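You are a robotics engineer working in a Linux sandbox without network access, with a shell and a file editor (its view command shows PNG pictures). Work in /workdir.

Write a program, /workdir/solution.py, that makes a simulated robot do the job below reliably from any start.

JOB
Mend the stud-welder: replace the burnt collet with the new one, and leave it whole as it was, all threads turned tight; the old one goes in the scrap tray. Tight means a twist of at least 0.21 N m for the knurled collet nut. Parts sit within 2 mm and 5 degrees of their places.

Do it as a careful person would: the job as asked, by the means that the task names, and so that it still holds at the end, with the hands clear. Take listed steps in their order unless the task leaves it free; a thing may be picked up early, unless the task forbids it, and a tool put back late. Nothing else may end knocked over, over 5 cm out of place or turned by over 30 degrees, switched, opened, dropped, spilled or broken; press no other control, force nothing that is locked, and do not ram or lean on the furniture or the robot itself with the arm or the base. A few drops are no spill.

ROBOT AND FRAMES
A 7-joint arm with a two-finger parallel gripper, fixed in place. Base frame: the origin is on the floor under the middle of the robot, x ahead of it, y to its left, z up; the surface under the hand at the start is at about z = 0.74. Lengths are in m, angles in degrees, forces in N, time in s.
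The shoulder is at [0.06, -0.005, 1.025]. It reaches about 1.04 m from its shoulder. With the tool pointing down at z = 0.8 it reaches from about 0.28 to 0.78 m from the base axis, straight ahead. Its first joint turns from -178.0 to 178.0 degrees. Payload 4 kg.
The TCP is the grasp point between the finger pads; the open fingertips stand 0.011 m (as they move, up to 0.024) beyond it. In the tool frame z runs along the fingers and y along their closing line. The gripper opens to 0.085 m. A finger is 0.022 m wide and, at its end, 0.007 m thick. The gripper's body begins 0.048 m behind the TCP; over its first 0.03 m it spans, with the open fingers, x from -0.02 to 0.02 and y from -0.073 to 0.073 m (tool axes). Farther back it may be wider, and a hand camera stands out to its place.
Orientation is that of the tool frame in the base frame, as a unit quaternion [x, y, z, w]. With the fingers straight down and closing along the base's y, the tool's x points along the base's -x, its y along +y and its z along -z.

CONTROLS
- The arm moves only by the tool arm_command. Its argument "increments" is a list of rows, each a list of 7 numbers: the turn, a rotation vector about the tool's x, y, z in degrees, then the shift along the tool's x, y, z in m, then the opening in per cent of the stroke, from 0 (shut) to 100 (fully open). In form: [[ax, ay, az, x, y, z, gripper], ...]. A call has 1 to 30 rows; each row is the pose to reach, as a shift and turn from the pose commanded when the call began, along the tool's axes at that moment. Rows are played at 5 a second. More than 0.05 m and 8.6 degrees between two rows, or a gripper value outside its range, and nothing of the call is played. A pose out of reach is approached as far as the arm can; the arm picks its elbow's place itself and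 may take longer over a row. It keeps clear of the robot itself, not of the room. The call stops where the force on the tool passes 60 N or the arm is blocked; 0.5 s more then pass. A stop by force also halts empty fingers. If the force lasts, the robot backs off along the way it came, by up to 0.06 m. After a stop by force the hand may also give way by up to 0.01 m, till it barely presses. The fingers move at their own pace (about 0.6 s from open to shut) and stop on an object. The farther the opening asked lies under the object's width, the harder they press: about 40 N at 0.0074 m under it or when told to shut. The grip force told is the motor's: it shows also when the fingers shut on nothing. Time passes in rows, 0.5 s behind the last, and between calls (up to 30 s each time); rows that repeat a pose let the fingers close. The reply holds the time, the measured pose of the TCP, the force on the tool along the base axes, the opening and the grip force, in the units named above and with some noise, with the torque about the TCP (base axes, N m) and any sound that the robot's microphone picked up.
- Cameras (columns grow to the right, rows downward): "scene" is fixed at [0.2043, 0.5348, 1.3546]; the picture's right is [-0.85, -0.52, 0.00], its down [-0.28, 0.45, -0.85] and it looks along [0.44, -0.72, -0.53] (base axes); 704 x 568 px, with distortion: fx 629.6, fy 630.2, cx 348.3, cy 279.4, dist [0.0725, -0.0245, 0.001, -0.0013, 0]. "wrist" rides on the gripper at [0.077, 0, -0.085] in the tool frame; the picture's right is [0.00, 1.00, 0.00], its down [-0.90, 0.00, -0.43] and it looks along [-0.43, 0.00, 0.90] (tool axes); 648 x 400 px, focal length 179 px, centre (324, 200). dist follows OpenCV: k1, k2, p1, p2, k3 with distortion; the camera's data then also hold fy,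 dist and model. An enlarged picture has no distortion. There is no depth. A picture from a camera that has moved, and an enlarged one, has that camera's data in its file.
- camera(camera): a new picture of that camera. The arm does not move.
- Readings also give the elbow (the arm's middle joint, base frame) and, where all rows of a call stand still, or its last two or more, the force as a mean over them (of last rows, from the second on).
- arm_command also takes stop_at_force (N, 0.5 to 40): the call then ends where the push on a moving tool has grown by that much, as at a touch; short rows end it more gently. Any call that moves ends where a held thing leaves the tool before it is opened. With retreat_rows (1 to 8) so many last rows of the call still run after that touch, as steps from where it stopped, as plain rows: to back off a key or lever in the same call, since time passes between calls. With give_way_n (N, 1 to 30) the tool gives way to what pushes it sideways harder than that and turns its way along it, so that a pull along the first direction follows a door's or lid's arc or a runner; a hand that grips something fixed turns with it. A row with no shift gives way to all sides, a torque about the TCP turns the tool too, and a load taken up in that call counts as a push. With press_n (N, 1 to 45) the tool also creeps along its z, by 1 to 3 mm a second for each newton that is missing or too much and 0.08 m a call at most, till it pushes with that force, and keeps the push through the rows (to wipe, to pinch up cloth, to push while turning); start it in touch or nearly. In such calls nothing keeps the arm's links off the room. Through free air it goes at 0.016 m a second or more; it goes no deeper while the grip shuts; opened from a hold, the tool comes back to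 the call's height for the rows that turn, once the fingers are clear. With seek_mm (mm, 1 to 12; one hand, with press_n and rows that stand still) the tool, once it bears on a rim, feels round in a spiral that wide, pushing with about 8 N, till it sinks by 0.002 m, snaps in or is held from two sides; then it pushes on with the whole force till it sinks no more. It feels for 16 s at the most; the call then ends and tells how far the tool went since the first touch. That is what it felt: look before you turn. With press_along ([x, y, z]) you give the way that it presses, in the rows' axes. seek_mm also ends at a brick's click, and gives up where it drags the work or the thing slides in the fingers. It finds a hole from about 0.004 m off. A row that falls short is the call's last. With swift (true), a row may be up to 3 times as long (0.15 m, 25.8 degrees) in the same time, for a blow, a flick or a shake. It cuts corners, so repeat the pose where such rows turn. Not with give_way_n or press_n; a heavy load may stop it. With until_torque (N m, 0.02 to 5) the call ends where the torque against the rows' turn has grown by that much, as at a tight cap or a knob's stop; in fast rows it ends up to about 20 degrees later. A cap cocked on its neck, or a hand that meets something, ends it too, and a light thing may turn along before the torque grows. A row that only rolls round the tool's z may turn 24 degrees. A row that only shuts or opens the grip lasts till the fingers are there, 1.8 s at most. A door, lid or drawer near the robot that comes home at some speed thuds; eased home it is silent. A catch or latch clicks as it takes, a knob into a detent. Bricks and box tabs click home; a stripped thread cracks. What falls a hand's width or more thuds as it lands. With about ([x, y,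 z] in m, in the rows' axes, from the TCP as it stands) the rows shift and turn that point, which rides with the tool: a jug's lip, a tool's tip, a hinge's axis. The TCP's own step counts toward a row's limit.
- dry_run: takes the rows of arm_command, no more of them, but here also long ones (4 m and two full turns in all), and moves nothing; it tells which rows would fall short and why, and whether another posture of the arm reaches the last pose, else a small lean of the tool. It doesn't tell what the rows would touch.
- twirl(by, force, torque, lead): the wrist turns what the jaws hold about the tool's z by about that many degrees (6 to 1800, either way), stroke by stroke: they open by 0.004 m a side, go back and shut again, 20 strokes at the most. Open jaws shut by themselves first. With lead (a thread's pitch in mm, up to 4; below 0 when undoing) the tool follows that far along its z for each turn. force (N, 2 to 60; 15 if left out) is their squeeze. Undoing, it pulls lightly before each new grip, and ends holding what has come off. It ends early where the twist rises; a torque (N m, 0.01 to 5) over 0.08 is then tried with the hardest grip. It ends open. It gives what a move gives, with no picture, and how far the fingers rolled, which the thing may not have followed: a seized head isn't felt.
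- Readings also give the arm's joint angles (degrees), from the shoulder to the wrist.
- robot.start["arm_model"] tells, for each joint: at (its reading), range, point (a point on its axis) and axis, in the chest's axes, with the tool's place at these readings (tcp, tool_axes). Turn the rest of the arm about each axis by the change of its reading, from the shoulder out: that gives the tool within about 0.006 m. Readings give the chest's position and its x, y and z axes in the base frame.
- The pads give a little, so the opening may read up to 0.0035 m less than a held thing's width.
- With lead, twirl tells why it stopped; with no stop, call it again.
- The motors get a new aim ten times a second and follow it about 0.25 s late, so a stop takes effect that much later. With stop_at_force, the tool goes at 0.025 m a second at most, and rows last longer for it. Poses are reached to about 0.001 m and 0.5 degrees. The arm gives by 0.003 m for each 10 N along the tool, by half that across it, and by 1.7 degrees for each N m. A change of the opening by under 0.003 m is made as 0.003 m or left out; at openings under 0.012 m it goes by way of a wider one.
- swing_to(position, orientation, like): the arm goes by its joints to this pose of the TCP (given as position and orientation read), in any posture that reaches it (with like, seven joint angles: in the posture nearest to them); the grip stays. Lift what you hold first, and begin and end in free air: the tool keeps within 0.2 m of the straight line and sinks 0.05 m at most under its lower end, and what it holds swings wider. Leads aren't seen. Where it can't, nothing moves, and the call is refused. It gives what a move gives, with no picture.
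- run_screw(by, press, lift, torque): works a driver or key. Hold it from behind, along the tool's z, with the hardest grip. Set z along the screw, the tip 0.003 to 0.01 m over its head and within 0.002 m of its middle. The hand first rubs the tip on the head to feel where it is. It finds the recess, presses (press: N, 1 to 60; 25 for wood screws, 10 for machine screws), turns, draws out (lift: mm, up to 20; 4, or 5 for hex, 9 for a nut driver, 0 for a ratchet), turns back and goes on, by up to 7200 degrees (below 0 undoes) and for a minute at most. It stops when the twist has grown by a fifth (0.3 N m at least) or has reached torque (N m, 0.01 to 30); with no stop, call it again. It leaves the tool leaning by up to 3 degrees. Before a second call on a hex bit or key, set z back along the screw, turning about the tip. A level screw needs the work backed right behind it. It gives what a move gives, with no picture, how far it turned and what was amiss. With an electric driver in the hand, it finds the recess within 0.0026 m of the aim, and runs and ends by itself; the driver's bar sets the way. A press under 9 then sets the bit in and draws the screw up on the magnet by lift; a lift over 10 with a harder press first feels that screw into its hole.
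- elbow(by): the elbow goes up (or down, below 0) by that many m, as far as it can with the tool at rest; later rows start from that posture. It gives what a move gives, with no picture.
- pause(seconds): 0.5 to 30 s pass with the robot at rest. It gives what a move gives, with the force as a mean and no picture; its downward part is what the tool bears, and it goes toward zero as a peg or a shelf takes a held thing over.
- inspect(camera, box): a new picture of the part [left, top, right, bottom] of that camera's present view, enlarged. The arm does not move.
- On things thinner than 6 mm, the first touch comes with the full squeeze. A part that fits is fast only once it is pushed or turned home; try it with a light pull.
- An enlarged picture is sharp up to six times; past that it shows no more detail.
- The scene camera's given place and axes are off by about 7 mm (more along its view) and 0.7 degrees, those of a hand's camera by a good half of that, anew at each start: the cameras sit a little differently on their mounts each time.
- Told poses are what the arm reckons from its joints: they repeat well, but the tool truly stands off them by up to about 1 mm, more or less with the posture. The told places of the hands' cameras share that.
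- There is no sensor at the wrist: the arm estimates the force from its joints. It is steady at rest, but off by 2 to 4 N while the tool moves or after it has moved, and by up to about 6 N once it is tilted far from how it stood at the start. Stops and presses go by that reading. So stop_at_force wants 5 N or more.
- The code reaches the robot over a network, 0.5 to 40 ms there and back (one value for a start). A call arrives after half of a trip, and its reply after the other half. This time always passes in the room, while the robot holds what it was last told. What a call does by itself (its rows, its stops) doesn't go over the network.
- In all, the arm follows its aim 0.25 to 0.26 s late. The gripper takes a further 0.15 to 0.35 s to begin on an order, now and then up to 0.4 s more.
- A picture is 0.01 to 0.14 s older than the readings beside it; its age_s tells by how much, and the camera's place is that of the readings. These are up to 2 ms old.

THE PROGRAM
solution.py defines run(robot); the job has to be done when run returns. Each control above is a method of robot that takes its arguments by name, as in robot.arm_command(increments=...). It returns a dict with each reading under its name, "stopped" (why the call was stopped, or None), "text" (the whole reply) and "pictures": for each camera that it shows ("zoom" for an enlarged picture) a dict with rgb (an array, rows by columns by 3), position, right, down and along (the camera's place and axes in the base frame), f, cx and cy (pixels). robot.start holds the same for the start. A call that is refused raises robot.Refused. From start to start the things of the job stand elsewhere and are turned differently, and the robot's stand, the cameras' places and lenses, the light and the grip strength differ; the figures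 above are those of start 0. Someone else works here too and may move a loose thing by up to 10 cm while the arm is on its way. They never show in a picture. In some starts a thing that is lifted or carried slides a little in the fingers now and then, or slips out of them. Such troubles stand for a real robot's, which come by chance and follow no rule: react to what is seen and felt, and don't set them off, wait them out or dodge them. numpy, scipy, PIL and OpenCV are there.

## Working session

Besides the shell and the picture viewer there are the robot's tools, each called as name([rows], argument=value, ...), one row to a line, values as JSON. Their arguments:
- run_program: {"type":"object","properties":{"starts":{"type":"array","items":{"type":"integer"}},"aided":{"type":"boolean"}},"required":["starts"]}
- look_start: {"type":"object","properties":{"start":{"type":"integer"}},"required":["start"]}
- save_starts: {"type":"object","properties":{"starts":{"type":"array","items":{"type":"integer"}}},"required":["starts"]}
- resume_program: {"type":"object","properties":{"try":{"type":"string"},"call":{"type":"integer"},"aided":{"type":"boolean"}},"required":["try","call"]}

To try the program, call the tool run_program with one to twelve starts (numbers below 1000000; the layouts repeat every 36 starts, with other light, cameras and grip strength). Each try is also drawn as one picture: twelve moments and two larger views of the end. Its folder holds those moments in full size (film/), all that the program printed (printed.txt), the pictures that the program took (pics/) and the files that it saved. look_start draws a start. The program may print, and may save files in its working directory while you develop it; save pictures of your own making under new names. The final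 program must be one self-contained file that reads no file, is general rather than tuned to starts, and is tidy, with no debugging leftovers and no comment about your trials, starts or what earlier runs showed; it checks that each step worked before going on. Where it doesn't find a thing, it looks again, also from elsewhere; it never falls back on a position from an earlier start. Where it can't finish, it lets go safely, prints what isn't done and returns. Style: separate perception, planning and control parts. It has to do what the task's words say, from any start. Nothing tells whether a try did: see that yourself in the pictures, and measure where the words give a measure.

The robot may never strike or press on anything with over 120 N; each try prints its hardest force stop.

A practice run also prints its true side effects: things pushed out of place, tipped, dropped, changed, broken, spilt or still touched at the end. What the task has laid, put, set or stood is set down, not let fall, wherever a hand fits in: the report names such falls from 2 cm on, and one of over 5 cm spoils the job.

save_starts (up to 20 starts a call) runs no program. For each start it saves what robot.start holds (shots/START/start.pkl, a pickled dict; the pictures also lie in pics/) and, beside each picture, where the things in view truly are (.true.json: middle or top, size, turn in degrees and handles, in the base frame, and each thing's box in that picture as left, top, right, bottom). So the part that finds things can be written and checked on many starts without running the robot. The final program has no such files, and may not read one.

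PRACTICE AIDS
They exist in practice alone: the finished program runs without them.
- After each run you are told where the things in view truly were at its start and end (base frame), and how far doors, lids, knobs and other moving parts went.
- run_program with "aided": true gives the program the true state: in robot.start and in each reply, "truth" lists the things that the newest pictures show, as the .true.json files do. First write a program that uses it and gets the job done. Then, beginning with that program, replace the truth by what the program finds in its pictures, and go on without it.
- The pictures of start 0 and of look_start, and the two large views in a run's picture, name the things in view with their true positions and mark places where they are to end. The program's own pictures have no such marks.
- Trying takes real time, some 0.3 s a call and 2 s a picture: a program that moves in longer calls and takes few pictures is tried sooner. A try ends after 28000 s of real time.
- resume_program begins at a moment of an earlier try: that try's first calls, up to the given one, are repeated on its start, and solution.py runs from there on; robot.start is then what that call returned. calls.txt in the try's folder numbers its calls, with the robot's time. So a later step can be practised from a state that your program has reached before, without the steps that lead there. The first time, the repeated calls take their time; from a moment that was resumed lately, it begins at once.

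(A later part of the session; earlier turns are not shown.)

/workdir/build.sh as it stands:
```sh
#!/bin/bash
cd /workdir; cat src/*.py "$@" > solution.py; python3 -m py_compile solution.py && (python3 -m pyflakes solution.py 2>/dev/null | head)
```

```bash
cd /workdir && ./build.sh && cmp solution.py final_candidate.py && echo same
```

```text
same
```

run_program(starts=[30,31,32,33,34,35])

```text
start 30: the program ran to its end; ended at 674 s after 318 calls; force stops 0; side effects: none; picture: runs/059_start30/film.png
truly, at the start (base frame, m): new collet middle [0.487, 0.005, 0.767], turned 139.0 degrees; white spatter guard middle [0.59, -0.23, 0.841], turned -90.0 degrees; knurled collet nut middle [0.59, -0.23, 0.835], turned -90.0 degrees; gun foot middle [0.59, -0.23, 0.876], turned -90.0 degrees; scrap top [0.59, 0.16, 0.744], turned -90.0 degrees; scrap tray middle [0.59, 0.16, 0.752], turned -90.0 degrees
truly, at the end (base frame, m): new collet middle [0.59, -0.23, 0.845], turned 94.0 degrees; white spatter guard middle [0.59, -0.23, 0.841], turned -30.0 degrees; knurled collet nut middle [0.59, -0.23, 0.835], turned -146.0 degrees; gun foot middle [0.59, -0.23, 0.876], turned -90.0 degrees; burnt collet middle [0.591, 0.162, 0.771], turned -86.0 degrees; scrap top [0.59, 0.16, 0.744], turned -90.0 degrees
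Done: find the welder
Done: find the scrap tray
Done: find the new collet
Done: take the gun foot off
Done: take the spatter guard off
Done: unscrew the collet nut
Done: put the burnt collet in the scrap tray
Done: fit the new collet
Done: screw the collet nut on tight
Done: fit the spatter guard
Done: fit the gun foot

start 31: the program ran to its end; ended at 673 s after 321 calls; force stops 0; side effects: none; picture: runs/059_start31/film.png
truly, at the start (base frame, m): new collet middle [0.658, 0.023, 0.767], turned -131.0 degrees; white spatter guard middle [0.59, -0.08, 0.841], turned -90.0 degrees; gun foot middle [0.59, -0.08, 0.876], turned -90.0 degrees; scrap top [0.59, 0.31, 0.744], turned -90.0 degrees
truly, at the end (base frame, m): new collet middle [0.59, -0.08, 0.845], turned 109.0 degrees; white spatter guard middle [0.59, -0.08, 0.841], turned -90.0 degrees; gun foot middle [0.59, -0.08, 0.876], turned -90.0 degrees; burnt collet middle [0.59, 0.31, 0.771], turned -60.0 degrees; scrap top [0.59, 0.31, 0.744], turned -90.0 degrees
Done: find the welder
Done: find the scrap tray
Done: find the new collet
Done: take the gun foot off
Done: take the spatter guard off
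Done: unscrew the collet nut
Done: put the burnt collet in the scrap tray
Done: fit the new collet
Done: screw the collet nut on tight
Done: fit the spatter guard
Done: fit the gun foot

start 32: the program ran to its end; ended at 672 s after 316 calls; force stops 0; side effects: none; picture: runs/059_start32/film.png
truly, at the start (base frame, m): new collet middle [0.573, 0.009, 0.767], turned 135.0 degrees; white spatter guard middle [0.69, -0.13, 0.841], turned -90.0 degrees; knurled collet nut middle [0.69, -0.13, 0.835], turned -90.0 degrees; gun foot middle [0.69, -0.13, 0.876], turned -90.0 degrees; scrap top [0.69, 0.26, 0.744], turned -90.0 degrees
truly, at the end (base frame, m): new collet middle [0.69, -0.131, 0.845], turned 75.0 degrees; white spatter guard middle [0.69, -0.131, 0.841], turned 150.0 degrees; knurled collet nut middle [0.69, -0.13, 0.835], turned -143.0 degrees; gun foot middle [0.69, -0.13, 0.876], turned -90.0 degrees; burnt collet middle [0.691, 0.259, 0.771], turned -98.0 degrees; scrap top [0.69, 0.26, 0.744], turned -90.0 degrees
Done: find the welder
Done: find the scrap tray
Done: find the new collet
Done: take the gun foot off
Done: take the spatter guard off
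Done: unscrew the collet nut
Done: put the burnt collet in the scrap tray
Done: fit the new collet
Done: screw the collet nut on tight
Done: fit the spatter guard
Done: fit the gun foot

start 33: the program ran to its end; ended at 660 s after 314 calls; force stops 0; side effects: none; picture: runs/059_start33/film.png
truly, at the start (base frame, m): new collet middle [0.778, 0.025, 0.767], turned -30.0 degrees; white spatter guard middle [0.69, -0.13, 0.841], turned -90.0 degrees; knurled collet nut middle [0.69, -0.13, 0.835], turned -90.0 degrees; gun foot middle [0.69, -0.13, 0.876], turned -90.0 degrees; scrap top [0.69, 0.26, 0.744], turned -90.0 degrees
truly, at the end (base frame, m): new collet middle [0.69, -0.13, 0.845], turned 135.0 degrees; white spatter guard middle [0.69, -0.131, 0.841], turned -90.0 degrees; knurled collet nut middle [0.69, -0.13, 0.835], turned -143.0 degrees; gun foot middle [0.69, -0.13, 0.876], turned -90.0 degrees; burnt collet middle [0.692, 0.26, 0.771], turned -97.0 degrees; scrap top [0.69, 0.26, 0.744], turned -90.0 degrees
Done: find the welder
Done: find the scrap tray
Done: find the new collet
Done: take the gun foot off
Done: take the spatter guard off
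Done: unscrew the collet nut
Done: put the burnt collet in the scrap tray
Done: fit the new collet
Done: screw the collet nut on tight
Done: fit the spatter guard
Done: fit the gun foot

start 34: the program ran to its end; ended at 661 s after 316 calls; force stops 0; side effects: none; picture: runs/059_start34/film.png
truly, at the start (base frame, m): new collet middle [0.582, 0.058, 0.767], turned 39.0 degrees; white spatter guard middle [0.64, -0.13, 0.841], turned -90.0 degrees; knurled collet nut middle [0.64, -0.13, 0.835], turned -90.0 degrees; gun foot middle [0.64, -0.13, 0.876], turned -90.0 degrees; scrap top [0.64, 0.26, 0.744], turned -90.0 degrees
truly, at the end (base frame, m): new collet middle [0.64, -0.13, 0.845], turned -51.0 degrees; white spatter guard middle [0.64, -0.13, 0.841], turned -60.0 degrees; knurled collet nut middle [0.64, -0.13, 0.835], turned -145.0 degrees; gun foot middle [0.64, -0.13, 0.876], turned -90.0 degrees; burnt collet middle [0.641, 0.26, 0.771], turned -97.0 degrees; scrap top [0.64, 0.26, 0.744], turned -90.0 degrees
Done: find the welder
Done: find the scrap tray
Done: find the new collet
Done: take the gun foot off
Done: take the spatter guard off
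Done: unscrew the collet nut
Done: put the burnt collet in the scrap tray
Done: fit the new collet
Done: screw the collet nut on tight
Done: fit the spatter guard
Done: fit the gun foot

start 35: the program ran to its end; ended at 671 s after 322 calls; force stops 0; side effects: none; picture: runs/059_start35/film.png
truly, at the start (base frame, m): new collet middle [0.69, 0.087, 0.767], turned 149.0 degrees; white spatter guard middle [0.69, -0.13, 0.841], turned -90.0 degrees; gun foot middle [0.69, -0.13, 0.876], turned -90.0 degrees; scrap top [0.69, 0.26, 0.744], turned -90.0 degrees
truly, at the end (base frame, m): new collet middle [0.69, -0.13, 0.845], turned 56.0 degrees; white spatter guard middle [0.69, -0.13, 0.841], turned -90.0 degrees; gun foot middle [0.69, -0.13, 0.876], turned -90.0 degrees; burnt collet middle [0.691, 0.26, 0.771], turned -98.0 degrees; scrap top [0.69, 0.26, 0.744], turned -90.0 degrees
Done: find the welder
Done: find the scrap tray
Done: find the new collet
Done: take the gun foot off
Done: take the spatter guard off
Done: unscrew the collet nut
Done: put the burnt collet in the scrap tray
Done: fit the new collet
Done: screw the collet nut on tight
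Done: fit the spatter guard
Done: fit the gun foot
```

```bash
cd /workdir && cmp solution.py final_candidate.py && echo same && python3 -m py_compile solution.py && wc -l solution.py && grep -nE "truth|open\(|pickle|imwrite|imread|np\.load|np\.save" solution.py | head; ls -t runs | head -8
```

```text
same
1961 solution.py
059_start35
059_start30
059_start32
059_start34
059_start33
059_start31
058_start29
057_start28
```

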